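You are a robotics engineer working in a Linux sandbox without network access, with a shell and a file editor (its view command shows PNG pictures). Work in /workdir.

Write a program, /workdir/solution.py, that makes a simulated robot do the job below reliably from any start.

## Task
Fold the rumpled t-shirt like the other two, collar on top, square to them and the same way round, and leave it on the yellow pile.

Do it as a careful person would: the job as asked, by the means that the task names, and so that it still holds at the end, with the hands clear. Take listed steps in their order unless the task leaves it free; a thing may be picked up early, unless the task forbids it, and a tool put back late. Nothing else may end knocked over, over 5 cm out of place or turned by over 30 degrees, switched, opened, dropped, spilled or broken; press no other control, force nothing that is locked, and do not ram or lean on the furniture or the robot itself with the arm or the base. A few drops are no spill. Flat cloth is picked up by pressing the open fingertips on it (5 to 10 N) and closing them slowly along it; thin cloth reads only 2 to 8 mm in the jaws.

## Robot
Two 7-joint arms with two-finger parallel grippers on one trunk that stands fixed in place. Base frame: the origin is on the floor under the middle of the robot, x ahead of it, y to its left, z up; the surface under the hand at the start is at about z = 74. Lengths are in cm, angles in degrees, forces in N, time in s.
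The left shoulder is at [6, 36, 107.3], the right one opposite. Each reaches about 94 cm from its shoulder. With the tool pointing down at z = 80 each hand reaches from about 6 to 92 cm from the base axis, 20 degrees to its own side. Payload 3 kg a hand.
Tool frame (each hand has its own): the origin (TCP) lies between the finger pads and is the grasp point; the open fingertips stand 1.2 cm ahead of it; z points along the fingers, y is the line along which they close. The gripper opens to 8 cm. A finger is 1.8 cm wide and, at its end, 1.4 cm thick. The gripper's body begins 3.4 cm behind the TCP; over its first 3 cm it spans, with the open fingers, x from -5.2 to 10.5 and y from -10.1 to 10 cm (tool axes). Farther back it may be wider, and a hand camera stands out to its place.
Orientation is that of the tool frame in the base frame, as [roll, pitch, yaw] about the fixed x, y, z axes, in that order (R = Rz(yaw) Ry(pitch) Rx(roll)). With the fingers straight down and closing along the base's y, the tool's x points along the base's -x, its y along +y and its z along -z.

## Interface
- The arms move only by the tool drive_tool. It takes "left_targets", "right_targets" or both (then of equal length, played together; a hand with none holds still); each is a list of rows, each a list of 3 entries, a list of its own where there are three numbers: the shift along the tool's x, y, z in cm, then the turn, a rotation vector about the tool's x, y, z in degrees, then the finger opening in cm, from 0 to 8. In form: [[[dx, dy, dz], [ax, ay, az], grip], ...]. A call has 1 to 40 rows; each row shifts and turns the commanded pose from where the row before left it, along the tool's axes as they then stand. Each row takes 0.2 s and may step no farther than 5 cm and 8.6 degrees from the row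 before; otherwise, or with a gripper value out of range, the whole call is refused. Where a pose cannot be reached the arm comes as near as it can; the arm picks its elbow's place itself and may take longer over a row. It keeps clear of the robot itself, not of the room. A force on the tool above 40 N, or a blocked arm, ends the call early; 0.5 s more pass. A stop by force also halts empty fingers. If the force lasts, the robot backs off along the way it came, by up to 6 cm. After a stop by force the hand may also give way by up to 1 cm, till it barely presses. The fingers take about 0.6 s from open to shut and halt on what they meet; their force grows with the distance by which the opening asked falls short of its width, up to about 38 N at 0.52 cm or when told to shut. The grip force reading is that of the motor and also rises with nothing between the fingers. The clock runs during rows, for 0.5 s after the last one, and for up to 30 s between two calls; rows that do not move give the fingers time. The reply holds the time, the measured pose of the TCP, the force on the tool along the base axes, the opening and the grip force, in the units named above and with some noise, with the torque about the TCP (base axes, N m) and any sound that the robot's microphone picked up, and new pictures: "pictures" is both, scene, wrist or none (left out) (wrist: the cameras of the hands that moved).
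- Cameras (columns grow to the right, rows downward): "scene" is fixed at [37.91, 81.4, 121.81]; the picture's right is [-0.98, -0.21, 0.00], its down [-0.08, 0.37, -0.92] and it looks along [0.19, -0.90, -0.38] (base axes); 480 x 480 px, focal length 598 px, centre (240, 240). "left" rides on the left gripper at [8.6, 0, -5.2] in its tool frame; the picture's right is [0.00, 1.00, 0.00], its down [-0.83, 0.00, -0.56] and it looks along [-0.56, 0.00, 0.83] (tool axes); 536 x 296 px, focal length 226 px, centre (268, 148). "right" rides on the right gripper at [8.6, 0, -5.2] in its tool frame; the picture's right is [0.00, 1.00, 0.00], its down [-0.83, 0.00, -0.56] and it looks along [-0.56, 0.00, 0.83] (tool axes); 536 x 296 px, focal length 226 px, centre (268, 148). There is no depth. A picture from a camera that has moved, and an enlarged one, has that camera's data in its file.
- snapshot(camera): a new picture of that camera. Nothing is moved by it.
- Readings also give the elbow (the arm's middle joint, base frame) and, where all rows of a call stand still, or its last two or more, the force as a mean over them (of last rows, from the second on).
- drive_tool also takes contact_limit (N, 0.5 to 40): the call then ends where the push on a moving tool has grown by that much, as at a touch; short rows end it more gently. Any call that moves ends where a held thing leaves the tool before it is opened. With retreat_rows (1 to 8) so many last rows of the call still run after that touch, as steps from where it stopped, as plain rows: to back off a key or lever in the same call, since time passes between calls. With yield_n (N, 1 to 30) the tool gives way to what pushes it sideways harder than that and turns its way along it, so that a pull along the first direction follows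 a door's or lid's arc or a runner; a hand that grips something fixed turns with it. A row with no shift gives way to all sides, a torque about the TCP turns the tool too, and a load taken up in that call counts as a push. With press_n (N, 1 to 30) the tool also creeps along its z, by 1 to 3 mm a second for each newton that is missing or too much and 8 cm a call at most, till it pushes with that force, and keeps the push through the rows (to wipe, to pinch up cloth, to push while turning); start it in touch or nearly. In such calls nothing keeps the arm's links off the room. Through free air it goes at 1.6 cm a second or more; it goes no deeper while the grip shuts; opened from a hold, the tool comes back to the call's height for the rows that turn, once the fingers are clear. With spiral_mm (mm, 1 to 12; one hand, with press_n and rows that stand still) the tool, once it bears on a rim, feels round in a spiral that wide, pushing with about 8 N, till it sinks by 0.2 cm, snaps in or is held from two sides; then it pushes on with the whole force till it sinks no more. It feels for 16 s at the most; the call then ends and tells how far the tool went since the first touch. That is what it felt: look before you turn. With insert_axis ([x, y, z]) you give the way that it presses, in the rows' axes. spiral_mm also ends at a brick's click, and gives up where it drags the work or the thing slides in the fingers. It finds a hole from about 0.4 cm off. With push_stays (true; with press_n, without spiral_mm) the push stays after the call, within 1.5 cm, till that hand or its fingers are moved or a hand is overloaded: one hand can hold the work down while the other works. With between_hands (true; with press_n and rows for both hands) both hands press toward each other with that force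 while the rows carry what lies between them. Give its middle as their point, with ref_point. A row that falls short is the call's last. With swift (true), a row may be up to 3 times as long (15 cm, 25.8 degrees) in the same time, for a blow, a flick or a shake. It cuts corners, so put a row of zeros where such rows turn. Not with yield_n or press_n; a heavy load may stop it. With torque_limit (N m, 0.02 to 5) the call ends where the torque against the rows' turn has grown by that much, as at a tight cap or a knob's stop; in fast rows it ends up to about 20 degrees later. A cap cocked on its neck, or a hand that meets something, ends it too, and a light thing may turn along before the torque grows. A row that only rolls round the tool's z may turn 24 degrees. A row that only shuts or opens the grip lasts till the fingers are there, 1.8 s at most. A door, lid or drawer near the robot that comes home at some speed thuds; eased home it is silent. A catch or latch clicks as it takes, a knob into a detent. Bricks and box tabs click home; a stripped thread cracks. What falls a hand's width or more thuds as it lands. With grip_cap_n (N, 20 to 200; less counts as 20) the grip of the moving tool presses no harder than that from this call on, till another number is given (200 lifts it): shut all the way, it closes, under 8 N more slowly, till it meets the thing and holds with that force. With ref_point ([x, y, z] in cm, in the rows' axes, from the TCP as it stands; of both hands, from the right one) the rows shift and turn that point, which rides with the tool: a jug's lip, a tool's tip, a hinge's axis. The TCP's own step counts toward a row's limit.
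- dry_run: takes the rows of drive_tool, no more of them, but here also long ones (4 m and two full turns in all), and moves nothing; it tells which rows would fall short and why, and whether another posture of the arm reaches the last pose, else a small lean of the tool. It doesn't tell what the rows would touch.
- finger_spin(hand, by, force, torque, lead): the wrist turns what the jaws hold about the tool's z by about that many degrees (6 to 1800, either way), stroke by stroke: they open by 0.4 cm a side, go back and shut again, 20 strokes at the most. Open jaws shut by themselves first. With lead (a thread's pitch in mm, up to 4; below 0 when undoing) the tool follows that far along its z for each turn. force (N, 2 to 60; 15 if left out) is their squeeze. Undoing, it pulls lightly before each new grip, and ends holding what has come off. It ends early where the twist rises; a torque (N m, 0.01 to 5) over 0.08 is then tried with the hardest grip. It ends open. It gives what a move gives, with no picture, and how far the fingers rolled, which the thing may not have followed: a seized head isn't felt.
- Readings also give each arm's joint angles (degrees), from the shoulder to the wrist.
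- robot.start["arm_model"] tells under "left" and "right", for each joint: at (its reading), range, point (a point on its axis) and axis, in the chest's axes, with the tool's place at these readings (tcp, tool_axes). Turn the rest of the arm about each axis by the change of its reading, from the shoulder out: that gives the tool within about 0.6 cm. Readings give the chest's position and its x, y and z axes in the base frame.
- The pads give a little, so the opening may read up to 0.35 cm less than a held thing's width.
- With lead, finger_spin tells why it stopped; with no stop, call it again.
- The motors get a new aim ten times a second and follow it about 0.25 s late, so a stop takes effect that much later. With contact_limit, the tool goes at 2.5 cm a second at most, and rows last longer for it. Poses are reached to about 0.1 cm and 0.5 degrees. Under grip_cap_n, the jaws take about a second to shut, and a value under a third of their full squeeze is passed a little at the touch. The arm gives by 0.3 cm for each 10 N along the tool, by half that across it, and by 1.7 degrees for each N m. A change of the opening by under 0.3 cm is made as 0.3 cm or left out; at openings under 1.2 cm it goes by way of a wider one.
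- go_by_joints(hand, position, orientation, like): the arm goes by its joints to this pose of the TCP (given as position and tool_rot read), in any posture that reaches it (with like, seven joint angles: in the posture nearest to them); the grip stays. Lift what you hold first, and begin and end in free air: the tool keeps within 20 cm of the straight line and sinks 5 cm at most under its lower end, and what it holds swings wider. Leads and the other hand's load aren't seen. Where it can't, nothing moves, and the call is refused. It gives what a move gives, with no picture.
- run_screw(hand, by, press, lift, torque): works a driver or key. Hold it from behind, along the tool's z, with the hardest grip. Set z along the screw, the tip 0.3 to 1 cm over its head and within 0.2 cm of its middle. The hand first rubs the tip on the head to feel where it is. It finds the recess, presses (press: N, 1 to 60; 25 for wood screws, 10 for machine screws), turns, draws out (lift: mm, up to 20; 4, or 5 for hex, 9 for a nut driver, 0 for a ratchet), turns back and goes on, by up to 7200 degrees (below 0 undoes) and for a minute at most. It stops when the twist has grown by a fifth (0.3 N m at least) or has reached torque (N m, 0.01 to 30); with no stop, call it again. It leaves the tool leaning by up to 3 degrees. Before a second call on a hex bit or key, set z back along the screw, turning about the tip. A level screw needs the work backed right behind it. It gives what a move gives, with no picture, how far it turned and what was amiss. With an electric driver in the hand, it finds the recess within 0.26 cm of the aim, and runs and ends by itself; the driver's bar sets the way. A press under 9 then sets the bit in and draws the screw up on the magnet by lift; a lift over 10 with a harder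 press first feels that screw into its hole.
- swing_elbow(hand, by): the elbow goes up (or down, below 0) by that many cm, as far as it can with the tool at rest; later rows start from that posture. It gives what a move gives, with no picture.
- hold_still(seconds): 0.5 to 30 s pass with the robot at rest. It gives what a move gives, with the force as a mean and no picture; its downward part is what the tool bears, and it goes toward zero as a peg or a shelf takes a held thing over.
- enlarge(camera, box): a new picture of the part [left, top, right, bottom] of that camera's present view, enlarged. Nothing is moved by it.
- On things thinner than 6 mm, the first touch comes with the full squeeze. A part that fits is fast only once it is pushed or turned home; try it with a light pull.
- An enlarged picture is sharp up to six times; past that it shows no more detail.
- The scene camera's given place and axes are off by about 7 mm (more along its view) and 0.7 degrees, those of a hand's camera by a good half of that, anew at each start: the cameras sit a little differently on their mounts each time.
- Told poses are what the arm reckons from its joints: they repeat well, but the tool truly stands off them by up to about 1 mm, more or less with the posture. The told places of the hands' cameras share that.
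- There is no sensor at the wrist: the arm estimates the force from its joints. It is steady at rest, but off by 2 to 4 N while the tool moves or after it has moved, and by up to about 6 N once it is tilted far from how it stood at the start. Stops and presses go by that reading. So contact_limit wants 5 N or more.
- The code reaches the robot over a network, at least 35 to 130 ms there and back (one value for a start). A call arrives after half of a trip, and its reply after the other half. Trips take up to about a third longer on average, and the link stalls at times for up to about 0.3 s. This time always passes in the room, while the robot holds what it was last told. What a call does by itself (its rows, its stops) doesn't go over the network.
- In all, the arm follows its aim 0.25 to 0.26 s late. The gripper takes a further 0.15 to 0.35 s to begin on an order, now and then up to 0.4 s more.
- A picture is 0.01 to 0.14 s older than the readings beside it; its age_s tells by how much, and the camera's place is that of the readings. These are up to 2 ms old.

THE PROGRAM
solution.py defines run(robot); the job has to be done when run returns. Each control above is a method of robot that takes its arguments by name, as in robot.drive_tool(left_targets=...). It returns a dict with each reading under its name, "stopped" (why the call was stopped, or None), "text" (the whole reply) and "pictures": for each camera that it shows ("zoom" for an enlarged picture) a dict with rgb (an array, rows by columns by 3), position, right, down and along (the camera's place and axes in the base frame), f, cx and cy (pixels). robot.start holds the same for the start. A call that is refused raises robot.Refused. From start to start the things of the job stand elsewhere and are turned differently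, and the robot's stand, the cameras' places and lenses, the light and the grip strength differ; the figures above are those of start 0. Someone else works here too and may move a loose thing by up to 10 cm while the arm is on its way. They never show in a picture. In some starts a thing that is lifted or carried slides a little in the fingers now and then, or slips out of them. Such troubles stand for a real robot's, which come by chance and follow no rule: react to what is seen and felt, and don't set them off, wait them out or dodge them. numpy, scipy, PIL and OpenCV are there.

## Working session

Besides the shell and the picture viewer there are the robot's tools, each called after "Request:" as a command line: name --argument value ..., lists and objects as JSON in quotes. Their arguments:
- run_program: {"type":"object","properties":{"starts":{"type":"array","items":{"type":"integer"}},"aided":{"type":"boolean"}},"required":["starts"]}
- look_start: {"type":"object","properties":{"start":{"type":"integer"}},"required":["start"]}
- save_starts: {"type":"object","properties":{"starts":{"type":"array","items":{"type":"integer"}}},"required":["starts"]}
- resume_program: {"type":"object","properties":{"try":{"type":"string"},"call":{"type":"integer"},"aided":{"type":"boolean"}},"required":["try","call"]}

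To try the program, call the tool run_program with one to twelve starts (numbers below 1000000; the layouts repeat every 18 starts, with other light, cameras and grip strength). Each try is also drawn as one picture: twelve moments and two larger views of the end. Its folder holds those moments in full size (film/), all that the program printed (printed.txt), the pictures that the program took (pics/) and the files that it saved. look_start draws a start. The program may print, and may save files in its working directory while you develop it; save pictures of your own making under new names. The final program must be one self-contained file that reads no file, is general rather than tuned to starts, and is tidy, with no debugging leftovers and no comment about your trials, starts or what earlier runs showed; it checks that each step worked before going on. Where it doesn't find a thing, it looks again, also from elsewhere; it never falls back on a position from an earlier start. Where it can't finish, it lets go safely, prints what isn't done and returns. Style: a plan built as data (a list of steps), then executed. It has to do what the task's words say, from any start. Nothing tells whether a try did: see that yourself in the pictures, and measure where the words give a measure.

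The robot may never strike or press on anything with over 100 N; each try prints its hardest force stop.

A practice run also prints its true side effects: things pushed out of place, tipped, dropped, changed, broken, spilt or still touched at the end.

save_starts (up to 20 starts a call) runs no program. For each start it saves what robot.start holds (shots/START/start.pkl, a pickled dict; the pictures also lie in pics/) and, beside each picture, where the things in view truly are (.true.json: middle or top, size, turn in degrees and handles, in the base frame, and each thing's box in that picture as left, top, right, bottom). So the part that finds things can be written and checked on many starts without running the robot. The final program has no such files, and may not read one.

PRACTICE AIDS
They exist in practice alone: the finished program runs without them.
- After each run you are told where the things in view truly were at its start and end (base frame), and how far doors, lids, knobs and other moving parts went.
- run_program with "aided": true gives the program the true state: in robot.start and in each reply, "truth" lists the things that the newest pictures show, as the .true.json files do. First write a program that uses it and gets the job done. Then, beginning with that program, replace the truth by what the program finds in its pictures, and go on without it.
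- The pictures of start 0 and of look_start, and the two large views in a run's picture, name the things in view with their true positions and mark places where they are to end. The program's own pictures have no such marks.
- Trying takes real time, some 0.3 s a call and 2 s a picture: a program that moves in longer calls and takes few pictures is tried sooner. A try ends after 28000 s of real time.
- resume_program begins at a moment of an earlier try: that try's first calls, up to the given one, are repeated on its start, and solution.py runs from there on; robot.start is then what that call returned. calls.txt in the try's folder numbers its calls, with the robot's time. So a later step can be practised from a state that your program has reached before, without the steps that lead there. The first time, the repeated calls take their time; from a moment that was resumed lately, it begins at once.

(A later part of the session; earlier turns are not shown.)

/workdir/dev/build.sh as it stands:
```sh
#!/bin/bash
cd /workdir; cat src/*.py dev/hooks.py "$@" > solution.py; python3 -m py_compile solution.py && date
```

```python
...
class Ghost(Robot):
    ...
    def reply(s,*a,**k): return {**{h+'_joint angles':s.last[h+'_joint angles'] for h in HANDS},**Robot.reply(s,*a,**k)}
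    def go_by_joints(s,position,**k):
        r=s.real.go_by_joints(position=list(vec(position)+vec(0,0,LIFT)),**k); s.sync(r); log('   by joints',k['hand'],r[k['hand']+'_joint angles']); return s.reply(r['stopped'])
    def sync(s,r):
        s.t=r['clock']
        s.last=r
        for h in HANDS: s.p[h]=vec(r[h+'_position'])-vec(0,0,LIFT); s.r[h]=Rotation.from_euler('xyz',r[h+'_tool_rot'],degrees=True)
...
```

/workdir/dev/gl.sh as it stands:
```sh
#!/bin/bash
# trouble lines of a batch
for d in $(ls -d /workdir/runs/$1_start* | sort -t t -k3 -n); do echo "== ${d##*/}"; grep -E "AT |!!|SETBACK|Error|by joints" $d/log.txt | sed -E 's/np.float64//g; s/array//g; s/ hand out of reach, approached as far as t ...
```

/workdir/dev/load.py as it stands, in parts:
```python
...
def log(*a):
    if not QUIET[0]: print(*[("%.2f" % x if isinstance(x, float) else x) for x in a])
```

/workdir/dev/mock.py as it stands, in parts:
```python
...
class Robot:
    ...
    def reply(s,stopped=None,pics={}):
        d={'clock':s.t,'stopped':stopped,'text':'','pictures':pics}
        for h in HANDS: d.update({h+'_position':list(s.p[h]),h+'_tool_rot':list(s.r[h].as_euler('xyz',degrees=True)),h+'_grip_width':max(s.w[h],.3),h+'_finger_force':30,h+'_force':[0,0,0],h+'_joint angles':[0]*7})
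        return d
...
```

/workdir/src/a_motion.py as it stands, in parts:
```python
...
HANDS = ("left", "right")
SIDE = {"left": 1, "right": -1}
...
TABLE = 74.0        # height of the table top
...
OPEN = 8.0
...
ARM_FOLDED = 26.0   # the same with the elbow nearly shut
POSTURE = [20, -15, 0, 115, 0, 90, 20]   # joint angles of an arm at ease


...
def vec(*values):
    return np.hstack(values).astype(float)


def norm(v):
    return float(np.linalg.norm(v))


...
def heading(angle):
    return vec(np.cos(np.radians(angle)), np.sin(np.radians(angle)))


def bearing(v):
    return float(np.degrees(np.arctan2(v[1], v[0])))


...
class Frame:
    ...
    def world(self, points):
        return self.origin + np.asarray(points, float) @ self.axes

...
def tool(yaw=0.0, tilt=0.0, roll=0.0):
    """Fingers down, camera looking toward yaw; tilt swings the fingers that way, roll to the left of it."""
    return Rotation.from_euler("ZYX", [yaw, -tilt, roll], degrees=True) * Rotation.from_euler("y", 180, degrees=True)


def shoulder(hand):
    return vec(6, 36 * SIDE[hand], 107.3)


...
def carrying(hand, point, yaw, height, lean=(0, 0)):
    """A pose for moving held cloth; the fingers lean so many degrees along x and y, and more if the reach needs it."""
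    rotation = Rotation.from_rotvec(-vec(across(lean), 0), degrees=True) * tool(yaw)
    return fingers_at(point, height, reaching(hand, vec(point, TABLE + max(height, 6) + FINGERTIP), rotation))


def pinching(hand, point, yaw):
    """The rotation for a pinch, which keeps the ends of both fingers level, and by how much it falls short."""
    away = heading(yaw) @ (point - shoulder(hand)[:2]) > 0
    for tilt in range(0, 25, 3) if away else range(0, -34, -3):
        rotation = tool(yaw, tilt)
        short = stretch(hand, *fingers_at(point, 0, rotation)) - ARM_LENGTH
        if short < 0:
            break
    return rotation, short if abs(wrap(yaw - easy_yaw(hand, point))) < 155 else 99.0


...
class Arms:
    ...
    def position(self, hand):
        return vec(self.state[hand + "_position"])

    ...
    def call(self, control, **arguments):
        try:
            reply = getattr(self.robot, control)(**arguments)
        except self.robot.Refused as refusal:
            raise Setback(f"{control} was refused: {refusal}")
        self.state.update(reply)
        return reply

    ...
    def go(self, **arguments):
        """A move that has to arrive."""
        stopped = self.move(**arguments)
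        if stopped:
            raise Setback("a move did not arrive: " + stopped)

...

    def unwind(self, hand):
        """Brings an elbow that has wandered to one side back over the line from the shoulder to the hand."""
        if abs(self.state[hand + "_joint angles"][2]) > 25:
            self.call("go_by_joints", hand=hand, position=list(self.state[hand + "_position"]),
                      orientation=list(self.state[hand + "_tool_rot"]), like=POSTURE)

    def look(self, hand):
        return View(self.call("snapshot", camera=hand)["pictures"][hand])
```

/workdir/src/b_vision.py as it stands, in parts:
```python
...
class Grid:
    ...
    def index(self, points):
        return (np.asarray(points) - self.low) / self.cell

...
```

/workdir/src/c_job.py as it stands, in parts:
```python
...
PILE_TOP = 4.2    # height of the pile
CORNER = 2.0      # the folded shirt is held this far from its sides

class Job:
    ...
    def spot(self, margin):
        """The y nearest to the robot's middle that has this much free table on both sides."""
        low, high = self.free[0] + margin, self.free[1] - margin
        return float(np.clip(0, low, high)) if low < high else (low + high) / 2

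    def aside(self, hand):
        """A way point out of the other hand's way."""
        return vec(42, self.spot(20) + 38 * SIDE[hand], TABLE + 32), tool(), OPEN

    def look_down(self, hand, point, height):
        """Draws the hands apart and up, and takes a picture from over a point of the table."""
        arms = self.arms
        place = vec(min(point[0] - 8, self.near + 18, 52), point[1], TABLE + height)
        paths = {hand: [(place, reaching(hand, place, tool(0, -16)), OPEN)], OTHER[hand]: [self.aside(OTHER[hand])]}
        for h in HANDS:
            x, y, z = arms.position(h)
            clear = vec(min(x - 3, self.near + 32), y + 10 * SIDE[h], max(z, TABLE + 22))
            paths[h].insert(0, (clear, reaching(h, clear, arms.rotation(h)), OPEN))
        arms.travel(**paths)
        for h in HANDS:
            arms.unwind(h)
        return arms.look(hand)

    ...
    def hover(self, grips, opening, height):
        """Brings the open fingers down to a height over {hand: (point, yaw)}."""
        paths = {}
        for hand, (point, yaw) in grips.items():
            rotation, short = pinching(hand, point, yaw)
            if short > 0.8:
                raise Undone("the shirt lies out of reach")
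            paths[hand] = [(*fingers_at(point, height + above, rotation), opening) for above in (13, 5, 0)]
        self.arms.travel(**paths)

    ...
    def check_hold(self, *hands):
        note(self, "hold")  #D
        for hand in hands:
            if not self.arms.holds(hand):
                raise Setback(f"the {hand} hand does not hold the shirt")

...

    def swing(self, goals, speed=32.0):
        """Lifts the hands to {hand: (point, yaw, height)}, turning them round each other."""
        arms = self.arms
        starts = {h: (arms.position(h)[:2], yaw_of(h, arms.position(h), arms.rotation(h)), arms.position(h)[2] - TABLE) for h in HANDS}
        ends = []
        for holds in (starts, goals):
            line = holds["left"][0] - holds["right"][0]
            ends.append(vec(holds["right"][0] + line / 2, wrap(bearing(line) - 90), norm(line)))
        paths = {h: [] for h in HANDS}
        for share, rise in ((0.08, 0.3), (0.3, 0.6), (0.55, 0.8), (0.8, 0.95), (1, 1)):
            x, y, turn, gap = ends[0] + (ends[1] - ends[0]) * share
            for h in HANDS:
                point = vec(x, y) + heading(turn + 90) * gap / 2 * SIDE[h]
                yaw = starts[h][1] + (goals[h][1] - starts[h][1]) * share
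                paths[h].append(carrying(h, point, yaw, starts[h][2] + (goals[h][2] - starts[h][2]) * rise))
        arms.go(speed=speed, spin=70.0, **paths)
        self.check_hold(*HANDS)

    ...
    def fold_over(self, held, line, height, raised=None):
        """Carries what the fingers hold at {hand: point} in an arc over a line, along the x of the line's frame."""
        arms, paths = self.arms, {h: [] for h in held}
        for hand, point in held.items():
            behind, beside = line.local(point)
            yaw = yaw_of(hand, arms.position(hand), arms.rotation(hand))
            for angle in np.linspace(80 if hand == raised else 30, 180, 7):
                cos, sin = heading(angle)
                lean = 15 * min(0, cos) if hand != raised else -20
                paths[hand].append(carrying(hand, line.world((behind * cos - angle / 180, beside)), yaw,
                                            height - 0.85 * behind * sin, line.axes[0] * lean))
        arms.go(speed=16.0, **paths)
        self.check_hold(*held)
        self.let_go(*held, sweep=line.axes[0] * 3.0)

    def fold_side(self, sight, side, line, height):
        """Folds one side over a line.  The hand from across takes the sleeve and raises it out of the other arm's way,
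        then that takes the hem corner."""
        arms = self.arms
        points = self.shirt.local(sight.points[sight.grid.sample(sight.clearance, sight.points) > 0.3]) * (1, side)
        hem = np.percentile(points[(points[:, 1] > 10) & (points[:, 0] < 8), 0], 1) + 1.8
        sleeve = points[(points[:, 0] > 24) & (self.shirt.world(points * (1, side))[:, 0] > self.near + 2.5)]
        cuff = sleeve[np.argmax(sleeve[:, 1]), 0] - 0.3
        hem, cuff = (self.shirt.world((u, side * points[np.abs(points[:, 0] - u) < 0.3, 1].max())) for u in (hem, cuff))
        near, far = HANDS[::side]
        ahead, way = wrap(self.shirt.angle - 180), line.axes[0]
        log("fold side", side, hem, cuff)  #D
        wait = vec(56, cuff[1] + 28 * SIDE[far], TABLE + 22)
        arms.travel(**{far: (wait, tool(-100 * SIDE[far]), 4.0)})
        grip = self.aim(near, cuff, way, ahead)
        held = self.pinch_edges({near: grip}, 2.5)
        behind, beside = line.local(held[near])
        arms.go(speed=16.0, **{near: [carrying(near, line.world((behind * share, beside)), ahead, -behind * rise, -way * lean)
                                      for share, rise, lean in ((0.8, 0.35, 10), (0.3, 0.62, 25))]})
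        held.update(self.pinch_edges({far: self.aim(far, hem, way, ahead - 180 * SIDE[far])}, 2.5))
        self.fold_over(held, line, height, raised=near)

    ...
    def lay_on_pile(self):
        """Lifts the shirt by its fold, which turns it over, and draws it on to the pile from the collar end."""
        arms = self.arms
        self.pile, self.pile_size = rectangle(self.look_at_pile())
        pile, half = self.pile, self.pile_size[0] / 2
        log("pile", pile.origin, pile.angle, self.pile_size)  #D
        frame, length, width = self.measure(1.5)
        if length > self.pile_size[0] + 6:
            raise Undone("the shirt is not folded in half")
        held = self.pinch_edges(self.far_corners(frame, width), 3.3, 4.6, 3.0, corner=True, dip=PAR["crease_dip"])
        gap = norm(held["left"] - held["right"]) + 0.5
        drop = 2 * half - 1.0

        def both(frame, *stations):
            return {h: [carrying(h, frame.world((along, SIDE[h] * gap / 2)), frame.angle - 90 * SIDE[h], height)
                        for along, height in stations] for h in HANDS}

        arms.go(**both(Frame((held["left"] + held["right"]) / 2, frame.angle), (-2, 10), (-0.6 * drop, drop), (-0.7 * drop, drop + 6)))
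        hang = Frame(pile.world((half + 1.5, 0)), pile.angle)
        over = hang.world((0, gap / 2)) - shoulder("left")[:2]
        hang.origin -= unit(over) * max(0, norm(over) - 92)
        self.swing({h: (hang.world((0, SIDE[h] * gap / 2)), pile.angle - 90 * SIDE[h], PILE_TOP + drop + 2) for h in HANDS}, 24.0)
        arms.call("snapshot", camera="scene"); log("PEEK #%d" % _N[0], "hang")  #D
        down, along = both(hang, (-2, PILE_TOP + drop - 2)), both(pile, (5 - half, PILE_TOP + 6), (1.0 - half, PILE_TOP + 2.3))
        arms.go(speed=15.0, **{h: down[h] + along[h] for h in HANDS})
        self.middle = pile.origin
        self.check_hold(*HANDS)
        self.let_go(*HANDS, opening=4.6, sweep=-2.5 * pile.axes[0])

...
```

```bash
cd /workdir && grep -E "^#(5[5-9]|6[0-9]|70) " runs/025_start2/joints.txt | cut -c1-170; echo; grep -E "^#(10[5-9]|11[0-7]) " runs/025_start8/joints.txt | cut -c1-170; echo;  grep -E "^#(12[0-8]) " runs/025_start0/joints.txt | cut -c1-170; echo;  grep -E "^#(11[0-8]) " runs/025_start14/joints.txt | cut -c1-170; echo; grep -E "^#(6[2-9]|70) " runs/025_start15/joints.txt | cut -c1-170; sed -n 40,50p runs/025_start0/calls.txt
```

```text
#55 lay/let_go l [78 15 86] y-90 [ 23  48  -9  70   8  63 -77] r [ 79 -14  86] y90 [ 33  50 -24  69  20  65 -82]
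#56 overview/look_down l [ 50   1 121] y-0 [ 42  12  -8  72  11 109  36] r [ 42 -38 106] y-0 [ 26 -40 -24 145 -16  73  12]
#58 fold_first_side/fold_side l [ 50   1 121] y-0 [ 42  12  -8  72  11 109  36] r [ 56 -53  96] y100 [  73  -13  -90  126  -16   55 -108]
#59 pinch_edges/hover l [ 48 -25  78] y0 [58 50 -4 78  4 52 54] r [ 56 -53  96] y100 [  73  -13  -90  126  -16   55 -108]
#61 fold_side/pinch_edges l [ 48 -25  77] y0 [58 51 -4 78  4 52 54] r [ 56 -53  96] y100 [  73  -13  -90  126  -16   55 -108]
#62 pinch_edges/close_on_cloth l [ 48 -24  76] y0 [58 52 -3 78  4 50 54] r [ 56 -53  96] y100 [  73  -13  -90  126  -16   55 -108]
#63 pinch_edges/close_on_cloth l [ 48 -23  77] y0 [57 47 -4 84  4 49 53] r [ 56 -53  96] y100 [  73  -13  -90  126  -16   55 -108]
#64 fold_first_side/fold_side l [ 48 -13  84] y-0 [ 33  25  16 119  30  20  20] r [ 56 -53  96] y100 [  73  -13  -90  126  -16   55 -108]
#65 pinch_edges/hover l [ 48 -12  84] y-0 [ 33  25  16 119  29  21  21] r [ 77 -15  78] y180 [ 162  -67 -125   73  -55   67 -140]
#67 fold_side/pinch_edges l [ 48 -12  84] y-0 [ 33  25  16 119  29  21  21] r [ 77 -15  77] y180 [ 162  -68 -125   73  -56   66 -140]
#68 pinch_edges/close_on_cloth l [ 48 -12  84] y-0 [ 33  25  16 119  29  21  21] r [ 77 -15  76] y180 [ 162  -69 -126   73  -56   66 -140]
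#69 pinch_edges/close_on_cloth l [ 48 -13  84] y-0 [ 33  25  16 119  29  21  21] r [ 77 -13  77] y180 [ 164  -69 -125   71  -56   67 -139]
#70 fold_side/fold_over l [48  0 85] y-0 [ 28  12  12 133  32  26  12] r [77 -9 80] y180 [ 164  -90  -90   63  -92   92 -133]

#107 overview/look_down l [ 40  11 114] y0 [ 27 -16   4 115   9  95  30] r [ 42 -29 106] y-0 [  6 -34   4 144   3  70   9]
#109 pinch_edges/hover l [57 18 79] y-90 [-31  30  49 127 -37  38 -45] r [57  5 79] y90 [ 26  35  14 103 -12  43 -44]
#112 lay_on_pile/pinch_edges l [58 19 78] y-90 [-30  31  47 126 -38  37 -45] r [58  4 78] y90 [ 25  36  14 103 -12  42 -44]
#113 pinch_edges/close_on_cloth l [58 19 76] y-90 [-27  34  43 126 -41  35 -43] r [57  4 78] y90 [ 25  36  14 103 -12  42 -44]
#114 pinch_edges/close_on_cloth l [58 19 76] y-90 [-27  34  43 126 -41  35 -43] r [58  4 76] y90 [ 26  39  13 103 -13  40 -44]
#115 pinch_edges/close_on_cloth l [55 19 77] y-90 [-30  31  47 130 -40  35 -43] r [55  4 77] y90 [ 25  35  14 107 -12  40 -44]
#116 lay_on_pile l [ 40  19 103] y-90 [  0 -33  24 146  14  65 -76] r [ 40   4 103] y90 [ 26  -5  23 122   2  63 -42]
#117 lay_on_pile/swing l [ 63  -2 103] y-83 [164 -62 -91  78 -62  95 -21] r [ 66 -18 103] y97 [ 10  13   7  98  -2  68 -79]

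#120 pinch_edges/hover l [53 19 79] y-90 [ 134  -33 -118  134  -48   40  -38] r [53  6 79] y90 [ 20  33  22 109 -18  41 -37]
#123 lay_on_pile/pinch_edges l [54 20 78] y-90 [ 136  -35 -120  132  -50   40  -38] r [54  5 78] y90 [ 20  35  22 108 -19  41 -37]
#124 pinch_edges/close_on_cloth l [54 20 76] y-90 [ 139  -38 -124  132  -54   38  -35] r [54  5 78] y90 [ 20  35  22 108 -19  41 -37]
#125 pinch_edges/close_on_cloth l [54 20 76] y-90 [ 139  -38 -124  132  -54   38  -35] r [54  5 76] y90 [ 21  38  20 108 -20  38 -36]
#126 pinch_edges/close_on_cloth l [52 20 77] y-90 [ 136  -34 -121  135  -50   39  -36] r [52  5 77] y90 [ 21  34  22 112 -19  38 -36]
#127 lay_on_pile l [ 37  20 102] y-90 [ 77 -51 -42 149 -32  76 -34] r [ 37   5 102] y90 [ 18  -7  33 123   4  63 -40]
#128 lay_on_pile/swing l [ 60 -19 103] y-114 [ 25  48  39  52 -29  83 -59] r [ 54 -33 103] y65 [ -2 -12   5 129   1  62 -63]

#111 lay_on_pile/pinch_edges l [47 23 78] y-90 [ 32   8 -13 151   6  22 -77] r [47  9 78] y90 [ 27  30  21 115 -17  37 -32]
#112 pinch_edges/close_on_cloth l [47 23 76] y-90 [ 31  12 -12 150   9  18 -79] r [47  9 78] y90 [ 27  30  21 115 -17  37 -32]
#113 pinch_edges/close_on_cloth l [47 23 76] y-90 [ 31  12 -12 150   9  18 -79] r [47  9 76] y90 [ 28  34  19 114 -18  35 -31]
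#114 pinch_edges/close_on_cloth l [45 23 77] y-90 [ 32   7 -12 155   7  18 -77] r [45  9 77] y90 [ 27  30  22 117 -16  36 -31]
#115 lay_on_pile l [ 30  23 102] y-90 [ 34 -55  -6 161  -5  74 -58] r [ 30   8 102] y90 [ 28 -10  32 126   6  62 -33]
#116 lay_on_pile/swing l [ 57  -7 103] y-68 [ 31  20  11  89  -4  71 -26] r [ 62 -21 103] y112 [ 10   5   5 110  -1  65 -96]
#118 lay_on_pile l [ 55  -8 100] y-68 [ 32  20  11  94  -4  66 -24] r [ 60 -22  98] y112 [ 10   4   5 118   0  59 -97]

#62 pinch_edges/close_on_cloth l [ 53 -22  76] y0 [54 53 -4 76  4 51 49] r [ 56 -50  96] y100 [  41   -2  -56  128   -3   54 -114]
#63 pinch_edges/close_on_cloth l [ 53 -19  77] y0 [53 48 -4 82  4 50 48] r [ 56 -50  96] y100 [  41   -2  -56  128   -3   54 -114]
#64 fold_first_side/fold_side l [ 53 -10  84] y-0 [ 31  26  13 116  31  25  15] r [ 56 -50  96] y100 [  41   -2  -56  128   -3   54 -114]
#65 pinch_edges/hover l [ 53 -10  83] y0 [ 31  26  13 116  31  25  15] r [ 82 -12  78] y180 [  30   64  -22   56   22   61 -171]
#67 fold_side/pinch_edges l [ 53 -10  84] y0 [ 31  26  13 116  31  25  15] r [ 82 -12  77] y180 [  30   66  -22   55   22   60 -170]
#68 pinch_edges/close_on_cloth l [ 53 -10  84] y0 [ 31  26  13 116  31  25  15] r [ 82 -12  76] y180 [  29   67  -22   54   22   60 -170]
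#69 pinch_edges/close_on_cloth l [ 53 -10  83] y0 [ 31  26  13 116  31  25  15] r [ 82 -10  77] y180 [  28   67  -19   51   18   62 -167]
#70 fold_side/fold_over l [53 -9 86] y0 [ 33  24  10 116  27  29  19] r [ 82 -10  79] y180 [  28   67  -18   47   18   66 -167]
40 88.5 s drive_tool
41 89.7 s drive_tool
42 92.2 s drive_tool
43 94.5 s go_by_joints
44 99.2 s drive_tool
45 101.0 s drive_tool
46 101.8 s drive_tool
47 102.8 s drive_tool
48 105.4 s drive_tool
49 108.9 s drive_tool
50 113.3 s drive_tool
```

```bash
cd /workdir && python3 - <<'EOF'
p='src/a_motion.py'; s=open(p).read()
a=s.index("    def unwind(self"); b=s.index("    def look(self")
s=s[:a]+'''    def swivel(self, hand):
        """How far the elbow has wandered sideways; an arm that stretches from there may run into a joint's end."""
        _, lift, twist = np.radians(self.state[hand + "_joint angles"][:3])
        return abs(32 * np.sin(lift) * np.sin(twist))

    def raise_elbows(self):
        for hand in HANDS:
            if self.swivel(hand) > 5:
                self.call("swing_elbow", hand=hand, by=15)

    def unwind(self):
        """Brings empty hands' arms back to an easy posture."""
        for hand in HANDS:
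            if self.swivel(hand) > 3 or abs(self.state[hand + "_joint angles"][2]) > 30:
                like = [SIDE[hand] * bearing((self.position(hand) - shoulder(hand)) * (1, -1, 1)), 0, 0, 110, 0, 80, 20]
                self.call("go_by_joints", hand=hand, position=list(self.state[hand + "_position"]),
                          orientation=list(self.state[hand + "_tool_rot"]), like=like)

'''+s[b:]
s=s.replace("POSTURE = [20, -15, 0, 115, 0, 90, 20]   # joint angles of an arm at ease\n","")
s=s.replace('''def pinching(hand, point, yaw):
    """The rotation for a pinch, which keeps the ends of both fingers level, and by how much it falls short."""
    away = heading(yaw) @ (point - shoulder(hand)[:2]) > 0
    for tilt in range(0, 25, 3) if away else range(0, -34, -3):''','''def pinching(hand, point, yaw, least=0):
    """The rotation for a pinch, which keeps the ends of both fingers level, and by how much it falls short."""
    away = heading(yaw) @ (point - shoulder(hand)[:2]) > 0
    for tilt in range(least, 25, 3) if away else range(least, -34, -3):''')
open(p,'w').write(s)

p='src/c_job.py'; s=open(p).read()
s=s.replace('''        for h in HANDS:
            arms.unwind(h)
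''','''        arms.unwind()
''')
s=s.replace("return vec(42, self.spot(20) + 38 * SIDE[hand], TABLE + 32), tool(), OPEN","return vec(61, self.spot(20) + 40 * SIDE[hand], TABLE + 21), tool(), OPEN")
s=s.replace('''        paths = {}
        for hand, (point, yaw) in grips.items():
            rotation, short = pinching(hand, point, yaw)
''','''        paths = {}
        close = len(grips) == 2 and norm(grips["left"][0] - grips["right"][0]) < 20
        for hand, (point, yaw) in grips.items():
            rotation, short = pinching(hand, point, yaw, SPLAY * close)
''')
s=s.replace('''CORNER = 2.0 ''','''SPLAY = 9         # hands that work close together lean apart by this angle
CORNER = 2.0 ''')
s=s.replace('''    def swing(self, goals, speed=32.0):''','''    def swing(self, goals, speed=32.0, splay=0):''')
s=s.replace('''                paths[h].append(carrying(h, point, yaw, starts[h][2] + (goals[h][2] - starts[h][2]) * rise))
        arms.go(speed=speed, spin=70.0, **paths)
        self.check_hold(*HANDS)''','''                paths[h].append(carrying(h, point, yaw, starts[h][2] + (goals[h][2] - starts[h][2]) * rise, heading(yaw) * splay))
        arms.go(speed=speed, spin=70.0, **paths)
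        arms.raise_elbows()
        self.check_hold(*HANDS)''')
a=s.index("            for angle in np.linspace(80 if hand == raised"); b=s.index("        arms.go(speed=16.0, **paths)")
s=s[:a]+'''            for angle in np.linspace(105 if hand == raised else 30, 180, 7):
                cos, sin = heading(angle)
                lean = line.axes[0] * (-32 - 14 * cos if hand == raised else 15 * min(0, cos))
                lean += heading(yaw) * SPLAY * (raised is None)
                paths[hand].append(carrying(hand, line.world((behind * cos - angle / 180, beside)), yaw, height - 0.85 * behind * sin, lean))
'''+s[b:]
s=s.replace("((0.8, 0.35, 10), (0.3, 0.62, 25))","((0.8, 0.35, 10), (0.05, 0.65, 32))")
s=s.replace("wait = vec(56, cuff[1] + 28 * SIDE[far], TABLE + 22)","wait = vec(62, cuff[1] + 28 * SIDE[far], TABLE + 18)")
s=s.replace('''            return {h: [carrying(h, frame.world((along, SIDE[h] * gap / 2)), frame.angle - 90 * SIDE[h], height)
                        for along, height in stations] for h in HANDS}''','''            return {h: [carrying(h, frame.world((along, SIDE[h] * gap / 2)), frame.angle - 90 * SIDE[h], height, -SIDE[h] * SPLAY * frame.axes[1])
                        for along, height in stations] for h in HANDS}''')
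s=s.replace("(-2, 10), (-0.6 * drop, drop), (-0.7 * drop, drop + 6)))","(-2, 10), (-4, drop + 6)))")
s=s.replace("for h in HANDS}, 24.0)","for h in HANDS}, 24.0, SPLAY)")
open(p,'w').write(s)
p='dev/ghost.py'; s=open(p).read()
s=s.replace("    def go_by_joints(","""    def swing_elbow(s,**k):
        a=s.last[k['hand']+'_joint angles']; r=s.real.swing_elbow(**k); t=s.t; s.sync(r); log('   by joints: swing',k['hand'],a[:3],r[k['hand']+'_joint angles'][:3],s.t-t); return s.reply(r['stopped'])
    def go_by_joints(""")
open(p,'w').write(s)
EOF
Q=1 python3 dev/mock.py 2; dev/build.sh dev/ghost.py
```

```text
sim time 175
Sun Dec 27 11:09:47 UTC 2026
```

Request:
run_program --starts '[0,2,3,8,10,14,15]' --aided true

```text
start 0: the program ran to its end; ended at 199 s after 97 calls; force stops 0; side effects: none; picture: runs/026_start0/film.png
truly, at the start (base frame, cm): yellow pile top [52.2, -29.4, 78.0], turned -122.0 degrees; yellow t-shirt middle [70.3, 33.3, 76.2], its own corners (two of the hem, then the upper outer ends) [[75.0, 36.3, 74.3], [69.9, 32.7, 74.2], [66.2, 39.0, 74.1], [76.2, 22.5, 74.2]], the middle of its top edge [66.2, 29.2, 74.2], 22% lying open; yellow pile middle [51.5, -29.6, 77.1], turned -121.0 degrees; folded yellow t-shirt middle [52.4, -29.3, 75.0], turned -123.0 degrees
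truly, at the end (base frame, cm): yellow pile top [52.2, -29.4, 78.0], turned -122.0 degrees; yellow t-shirt middle [70.3, 33.3, 76.2], its own corners (two of the hem, then the upper outer ends) [[75.0, 36.3, 74.3], [69.9, 32.7, 74.2], [66.2, 39.0, 74.1], [76.2, 22.5, 74.2]], the middle of its top edge [66.2, 29.2, 74.2], 22% lying open; yellow pile middle [51.5, -29.6, 77.1], turned -121.0 degrees; folded yellow t-shirt middle [52.4, -29.3, 75.0], turned -123.0 degrees

start 2: the program ran to its end; ended at 309 s after 149 calls; force stops 0; side effects: none; picture: runs/026_start2/film.png
truly, at the start (base frame, cm): yellow pile top [64.1, -37.7, 78.0], turned -59.0 degrees; yellow t-shirt middle [70.8, 23.4, 76.2], its own corners (two of the hem, then the upper outer ends) [[75.8, 25.9, 74.3], [70.4, 22.8, 74.2], [67.3, 29.5, 74.1], [75.6, 12.1, 74.2]], the middle of its top edge [66.3, 19.8, 74.2], 22% lying open; yellow pile middle [64.0, -38.4, 77.1], turned -57.0 degrees; folded yellow t-shirt middle [64.5, -37.8, 75.0], turned -60.0 degrees
truly, at the end (base frame, cm): yellow pile top [64.1, -37.7, 78.0], turned -59.0 degrees; yellow t-shirt middle [70.8, 23.4, 76.2], its own corners (two of the hem, then the upper outer ends) [[75.8, 25.9, 74.3], [70.4, 22.8, 74.2], [67.3, 29.5, 74.1], [75.6, 12.1, 74.2]], the middle of its top edge [66.3, 19.8, 74.2], 22% lying open; yellow pile middle [64.0, -38.4, 77.1], turned -57.0 degrees; folded yellow t-shirt middle [64.5, -37.8, 75.0], turned -60.0 degrees
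Not done: lay it on the pile, check how it lies (a move did not arrive: stopped in row 11 (right hand): the arm was blocked; the commanded pose is now the measured one).

start 3: the program ran to its end; ended at 358 s after 169 calls; force stops 0; side effects: none; picture: runs/026_start3/film.png
truly, at the start (base frame, cm): yellow pile top [57.1, -65.8, 78.0], turned -65.0 degrees; yellow t-shirt middle [67.7, -5.4, 76.2], its own corners (two of the hem, then the upper outer ends) [[72.1, -2.0, 74.3], [67.4, -6.1, 74.2], [63.2, -0.1, 74.1], [74.5, -15.7, 74.1]], the middle of its top edge [64.0, -9.8, 74.2], 22% lying open
truly, at the end (base frame, cm): yellow pile top [57.1, -65.8, 78.0], turned -65.0 degrees; yellow t-shirt middle [67.7, -5.4, 76.2], its own corners (two of the hem, then the upper outer ends) [[72.1, -2.0, 74.3], [67.4, -6.1, 74.2], [63.2, -0.1, 74.1], [74.5, -15.7, 74.2]], the middle of its top edge [64.0, -9.8, 74.2], 22% lying open
Not done: lay it on the pile, check how it lies (a move did not arrive: out of reach).

start 8: the program ran to its end; ended at 242 s after 110 calls; force stops 0; side effects: none; picture: runs/026_start8/film.png
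truly, at the start (base frame, cm): yellow pile top [63.7, -21.2, 78.0], turned -82.0 degrees; yellow t-shirt middle [78.3, 34.7, 76.2], its own corners (two of the hem, then the upper outer ends) [[82.3, 38.6, 74.3], [78.1, 34.1, 74.2], [73.2, 39.6, 74.1], [86.2, 25.3, 74.2]], the middle of its top edge [75.1, 29.9, 74.2], 22% lying open; yellow pile middle [63.2, -21.7, 77.1], turned -80.0 degrees; folded yellow t-shirt middle [64.3, -20.5, 75.0], turned -83.0 degrees
truly, at the end (base frame, cm): yellow pile top [63.7, -21.2, 78.0], turned -82.0 degrees; yellow t-shirt middle [78.3, 34.7, 76.2], its own corners (two of the hem, then the upper outer ends) [[82.3, 38.6, 74.3], [78.1, 34.1, 74.2], [73.2, 39.6, 74.1], [86.2, 25.3, 74.2]], the middle of its top edge [75.1, 29.9, 74.2], 22% lying open; yellow pile middle [63.2, -21.7, 77.1], turned -80.0 degrees; folded yellow t-shirt middle [64.3, -20.5, 75.0], turned -83.0 degrees

start 10: the program ran to its end; ended at 221 s after 108 calls; force stops 0; side effects: none; picture: runs/026_start10/film.png
truly, at the start (base frame, cm): yellow pile top [58.1, -43.1, 78.0], turned -87.0 degrees; yellow t-shirt middle [67.7, 16.2, 76.2], its own corners (two of the hem, then the upper outer ends) [[73.3, 16.5, 74.3], [67.1, 15.9, 74.2], [67.0, 23.2, 74.1], [67.4, 3.9, 74.2]], the middle of its top edge [62.1, 14.7, 74.2], 22% lying open; yellow pile middle [57.6, -43.6, 77.1], turned -86.0 degrees; folded yellow t-shirt middle [58.9, -43.0, 75.0], turned -89.0 degrees
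truly, at the end (base frame, cm): yellow pile top [58.1, -43.1, 78.0], turned -87.0 degrees; yellow t-shirt middle [67.7, 16.2, 76.2], its own corners (two of the hem, then the upper outer ends) [[73.3, 16.5, 74.3], [67.1, 15.9, 74.2], [67.0, 23.2, 74.1], [67.4, 3.9, 74.2]], the middle of its top edge [62.1, 14.7, 74.2], 22% lying open; yellow pile middle [57.6, -43.6, 77.1], turned -86.0 degrees; folded yellow t-shirt middle [58.9, -43.0, 75.0], turned -89.0 degrees

start 14: the program ran to its end; ended at 223 s after 108 calls; force stops 0; side effects: none; picture: runs/026_start14/film.png
truly, at the start (base frame, cm): yellow pile top [48.3, -18.0, 78.0], turned -70.0 degrees; yellow t-shirt middle [64.1, 38.1, 76.2], its own corners (two of the hem, then the upper outer ends) [[68.9, 40.9, 74.3], [63.8, 37.5, 74.2], [60.2, 44.0, 74.1], [69.6, 27.1, 74.1]], the middle of its top edge [59.9, 34.2, 74.2], 22% lying open; yellow pile middle [48.0, -18.6, 77.1], turned -69.0 degrees; folded yellow t-shirt middle [48.8, -17.8, 75.0], turned -72.0 degrees
truly, at the end (base frame, cm): yellow pile top [48.3, -18.0, 78.0], turned -70.0 degrees; yellow t-shirt middle [64.1, 38.1, 76.2], its own corners (two of the hem, then the upper outer ends) [[68.9, 40.9, 74.3], [63.8, 37.5, 74.2], [60.2, 44.0, 74.1], [69.6, 27.1, 74.1]], the middle of its top edge [59.9, 34.2, 74.2], 22% lying open; yellow pile middle [48.0, -18.6, 77.1], turned -69.0 degrees; folded yellow t-shirt middle [48.8, -17.8, 75.0], turned -72.0 degrees

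start 15: the program ran to its end; ended at 251 s after 112 calls; force stops 0; side effects: none; picture: runs/026_start15/film.png
truly, at the start (base frame, cm): yellow pile top [66.1, -33.2, 78.0], turned -99.0 degrees; yellow t-shirt middle [81.4, 20.5, 76.2], its own corners (two of the hem, then the upper outer ends) [[86.7, 22.1, 74.3], [80.9, 20.0, 74.2], [78.9, 27.1, 74.1], [84.2, 8.5, 74.1]], the middle of its top edge [76.3, 17.6, 74.2], 22% lying open; yellow pile middle [65.5, -33.6, 77.1], turned -98.0 degrees; folded yellow t-shirt middle [66.5, -34.0, 75.0], turned -100.0 degrees
truly, at the end (base frame, cm): yellow pile top [66.1, -33.2, 78.0], turned -99.0 degrees; yellow t-shirt middle [81.4, 20.5, 76.2], its own corners (two of the hem, then the upper outer ends) [[86.7, 22.1, 74.3], [80.9, 20.0, 74.2], [78.9, 27.1, 74.1], [84.2, 8.5, 74.1]], the middle of its top edge [76.3, 17.6, 74.2], 22% lying open; yellow pile middle [65.5, -33.6, 77.1], turned -98.0 degrees; folded yellow t-shirt middle [66.5, -34.0, 75.0], turned -100.0 degrees
```

```bash
cd /workdir && dev/gl.sh 026 12 | grep -v "by joints [lr]"
```

```text
== 026_start0
   by joints: swing right [31.7, -29.4, 19.3] [31.7, -29.4, 19.2] 0.9
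== 026_start2
   AT ['lay_on_pile', 'swing'] [ 66.8 -19.3 102.6] [ 73.5 -33.  102. ]
   !! #117 ['stopped in row 11 (right hand): the arm was blocked']
SETBACK #117 Setback('a move did not arrive: stopped in row 11 (right hand): the arm was blocked')
   AT ['lay_on_pile', 'swing'] [ 66.8 -19.1 102.6] [ 73.4 -32.7 102. ]
   !! #138 ['stopped in row 11 (right hand): the arm was blocked']
SETBACK #138 Setback('a move did not arrive: stopped in row 11 (right hand): the arm was blocked')
   AT ['lay_on_pile', 'swing'] [ 67.1 -19.4 102.5] [ 73.5 -33.  101.7]
== 026_start3
   by joints: swing right [42.2, -53.7, -19.3] [24.9, -50.5, -8.6] 1.3
   by joints: swing right [-13.4, -62.0, 14.8] [8.7, -58.6, 4.4] 1.4
   by joints: swing right [18.3, 16.7, -43.1] [-3.0, 13.3, -18.7] 1.6
   AT ['lay_on_pile'] [ 52.6 -45.2  95.1] [ 59.  -62.1  94.2]
   !! #134 ['left: (row 5: the arm is stretched; short by 2.8 cm and 3.0 degrees)']
SETBACK #134 Setback('a move did not arrive: out of reach')
   by joints: swing left [49.5, 54.7, 12.4] [49.5, 54.6, 12.3] 1.0
== 026_start8
   by joints: swing left [-4.5, -53.3, 13.8] [2.9, -52.0, 10.7] 1.1
   by joints: swing left [-17.4, -56.4, 20.9] [15.6, -50.8, 3.3] 1.6
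   by joints: swing right [-17.0, 34.6, 32.3] [-9.1, 32.3, 20.5] 1.2
== 026_start10
   by joints: swing right [1.0, -51.8, 19.9] [19.9, -47.9, 11.4] 1.2
   by joints: swing left [71.0, -48.0, -15.8] [64.7, -47.0, -12.2] 1.0
   by joints: swing right [7.9, -50.3, 22.3] [25.6, -46.4, 12.2] 1.3
   by joints: swing left [36.0, 56.1, 21.5] [43.2, 54.5, 9.0] 1.2
== 026_start14
   by joints: swing right [33.4, -26.4, 21.9] [33.4, -26.4, 21.9] 0.9
   AT ['fold_second_side', 'fold_side', 'pinch_edges', 'hover'] [61.7 69.2 92. ] [37.4 38.6 91. ]
   !! #79 ['right: (row 8: the arm would meet the other arm; short by 2.2 cm and 1.0 degrees)']
   AT ['fold_second_side', 'fold_side', 'pinch_edges', 'hover'] [61.7 69.2 92. ] [37.2 38.7 90.8]
   !! #80 ['right: (row 1: the arm would meet the other arm; short by 4.4 cm and 0.0 degrees)']
   AT ['fold_second_side', 'fold_side', 'pinch_edges', 'hover'] [61.7 69.3 92. ] [37.3 38.7 90.8]
   !! #81 ['right: (row 1: the arm would meet the other arm; short by 4.4 cm and 0.0 degrees)']
SETBACK #81 Setback('a move did not arrive: out of reach')
   AT ['fold_second_side', 'fold_side', 'pinch_edges', 'hover'] [62.  68.9 91.8] [40.8 29.2 91.2]
== 026_start15
   by joints: swing left [-3.6, -45.1, 14.2] [7.5, -43.3, 8.4] 1.2
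   AT ['lay_flat', 'lay', 'pinch_edges', 'hover'] [74.7 -4.7 93.7] [ 51.2 -11.5  91.4]
   !! #57 ['right: (row 9: the arm would meet the other arm; short by 2.0 cm and 0.0 degrees)']
   by joints: swing left [-74.2, 59.4, 139.2] [-124.7, 37.7, 163.5] 1.9
   by joints: swing left [27.6, 56.9, 23.9] [32.1, 55.4, 15.7] 1.1
```

```bash
cd /workdir && wc -l src/* dev/* && cat dev/build.sh dev/hooks.py
```

```text
   241 src/a_motion.py
   181 src/b_vision.py
   154 src/b_wshape.py
    64 src/b_xholds.py
   531 src/c_job.py
    10 dev/allp.py
     2 dev/build.sh
    13 dev/diag.pkl
     7 dev/e1.py
    11 dev/e10.py
    14 dev/e11.py
     9 dev/e12.py
    17 dev/e2.py
    23 dev/e3.py
    21 dev/e4.py
    34 dev/e5.py
    23 dev/e6.py
    12 dev/e7.py
    14 dev/e8.py
    11 dev/e9.py
    17 dev/f1.py
    39 dev/f2.py
    41 dev/f3.py
    11 dev/geo.py
   107 dev/ghost.py
     3 dev/gl.sh
    34 dev/hooks.py
    89 dev/lib0.py
    48 dev/load.py
    76 dev/mock.py
    15 dev/mont.py
    11 dev/peeks.py
     7 dev/r.py
    11 dev/shapes.py
    16 dev/t1.py
    11 dev/t2.py
    22 dev/t3.py
  1950 total
#!/bin/bash
cd /workdir; cat src/*.py dev/hooks.py "$@" > solution.py; python3 -m py_compile solution.py && date

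import time, pickle, traceback
np.set_printoptions(precision=1, suppress=True)
PAR = {}
_LOG = open("log.txt", "w"); _T0 = time.time(); _N = [0]
def log(*a):
    print(*[("%.2f" % x if isinstance(x, float) else x) for x in a], file=_LOG, flush=True)
def note(job, tag):
    L = job.arms.state
    log("  ", tag, "#%d" % _N[0], "t", L["clock"], *[f"{h[0]} {L[h+'_position']} Fz{L[h+'_force'][2]} w{L[h+'_grip_width']} g{L[h+'_finger_force']}" for h in HANDS])
_call = Arms.call
def _logged(self, control, **k):
    r = _call(self, control, **k); _N[0] += 1
    ex = [l for l in r["text"].split("\n") if ("reach" in l or "stopped" in l or "left the" in l or "sound" in l) and "as much as was asked" not in l]
    if ex: log("   !!", "#%d" % _N[0], ex)
    tr = None
    for t in r.get("truth") or []:
        if "own_corners" in t and r["pictures"]:
            tr = t; log("   TRUE #%d" % _N[0], t["own_corners"], "neck", t["neck"], "open", t["lies_open"], "top", t["top_z"])
    for c, p in r["pictures"].items():
        pickle.dump({**p, "truth": r.get("truth"), "state": {k: v for k, v in self.state.items() if k.startswith(("left", "right", "clock"))}}, open("p%03d_%s.pkl" % (_N[0], c), "wb"))
    return r
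Arms.call = _logged
def extra_look(job):
    for c in ("left", "right", "scene"): job.arms.call("snapshot", camera=c)
def save(job, name="job"):
    pickle.dump({k: (("F", v.origin, v.angle) if isinstance(v, Frame) else v) for k, v in job.__dict__.items() if k not in ("arms", "sight")}, open(name + ".pkl", "wb"))
def restore(job, path):
    job.sight = None
    job.__dict__.update({k: (Frame(*v[1:]) if isinstance(v, tuple) and isinstance(v[0], str) else v) for k, v in pickle.load(open(path, "rb")).items()})
    return job
def true_shirt(job):
    for t in job.arms.state.get("truth") or []:
        if "own_corners" in t: return np.array(t["own_corners"])
```

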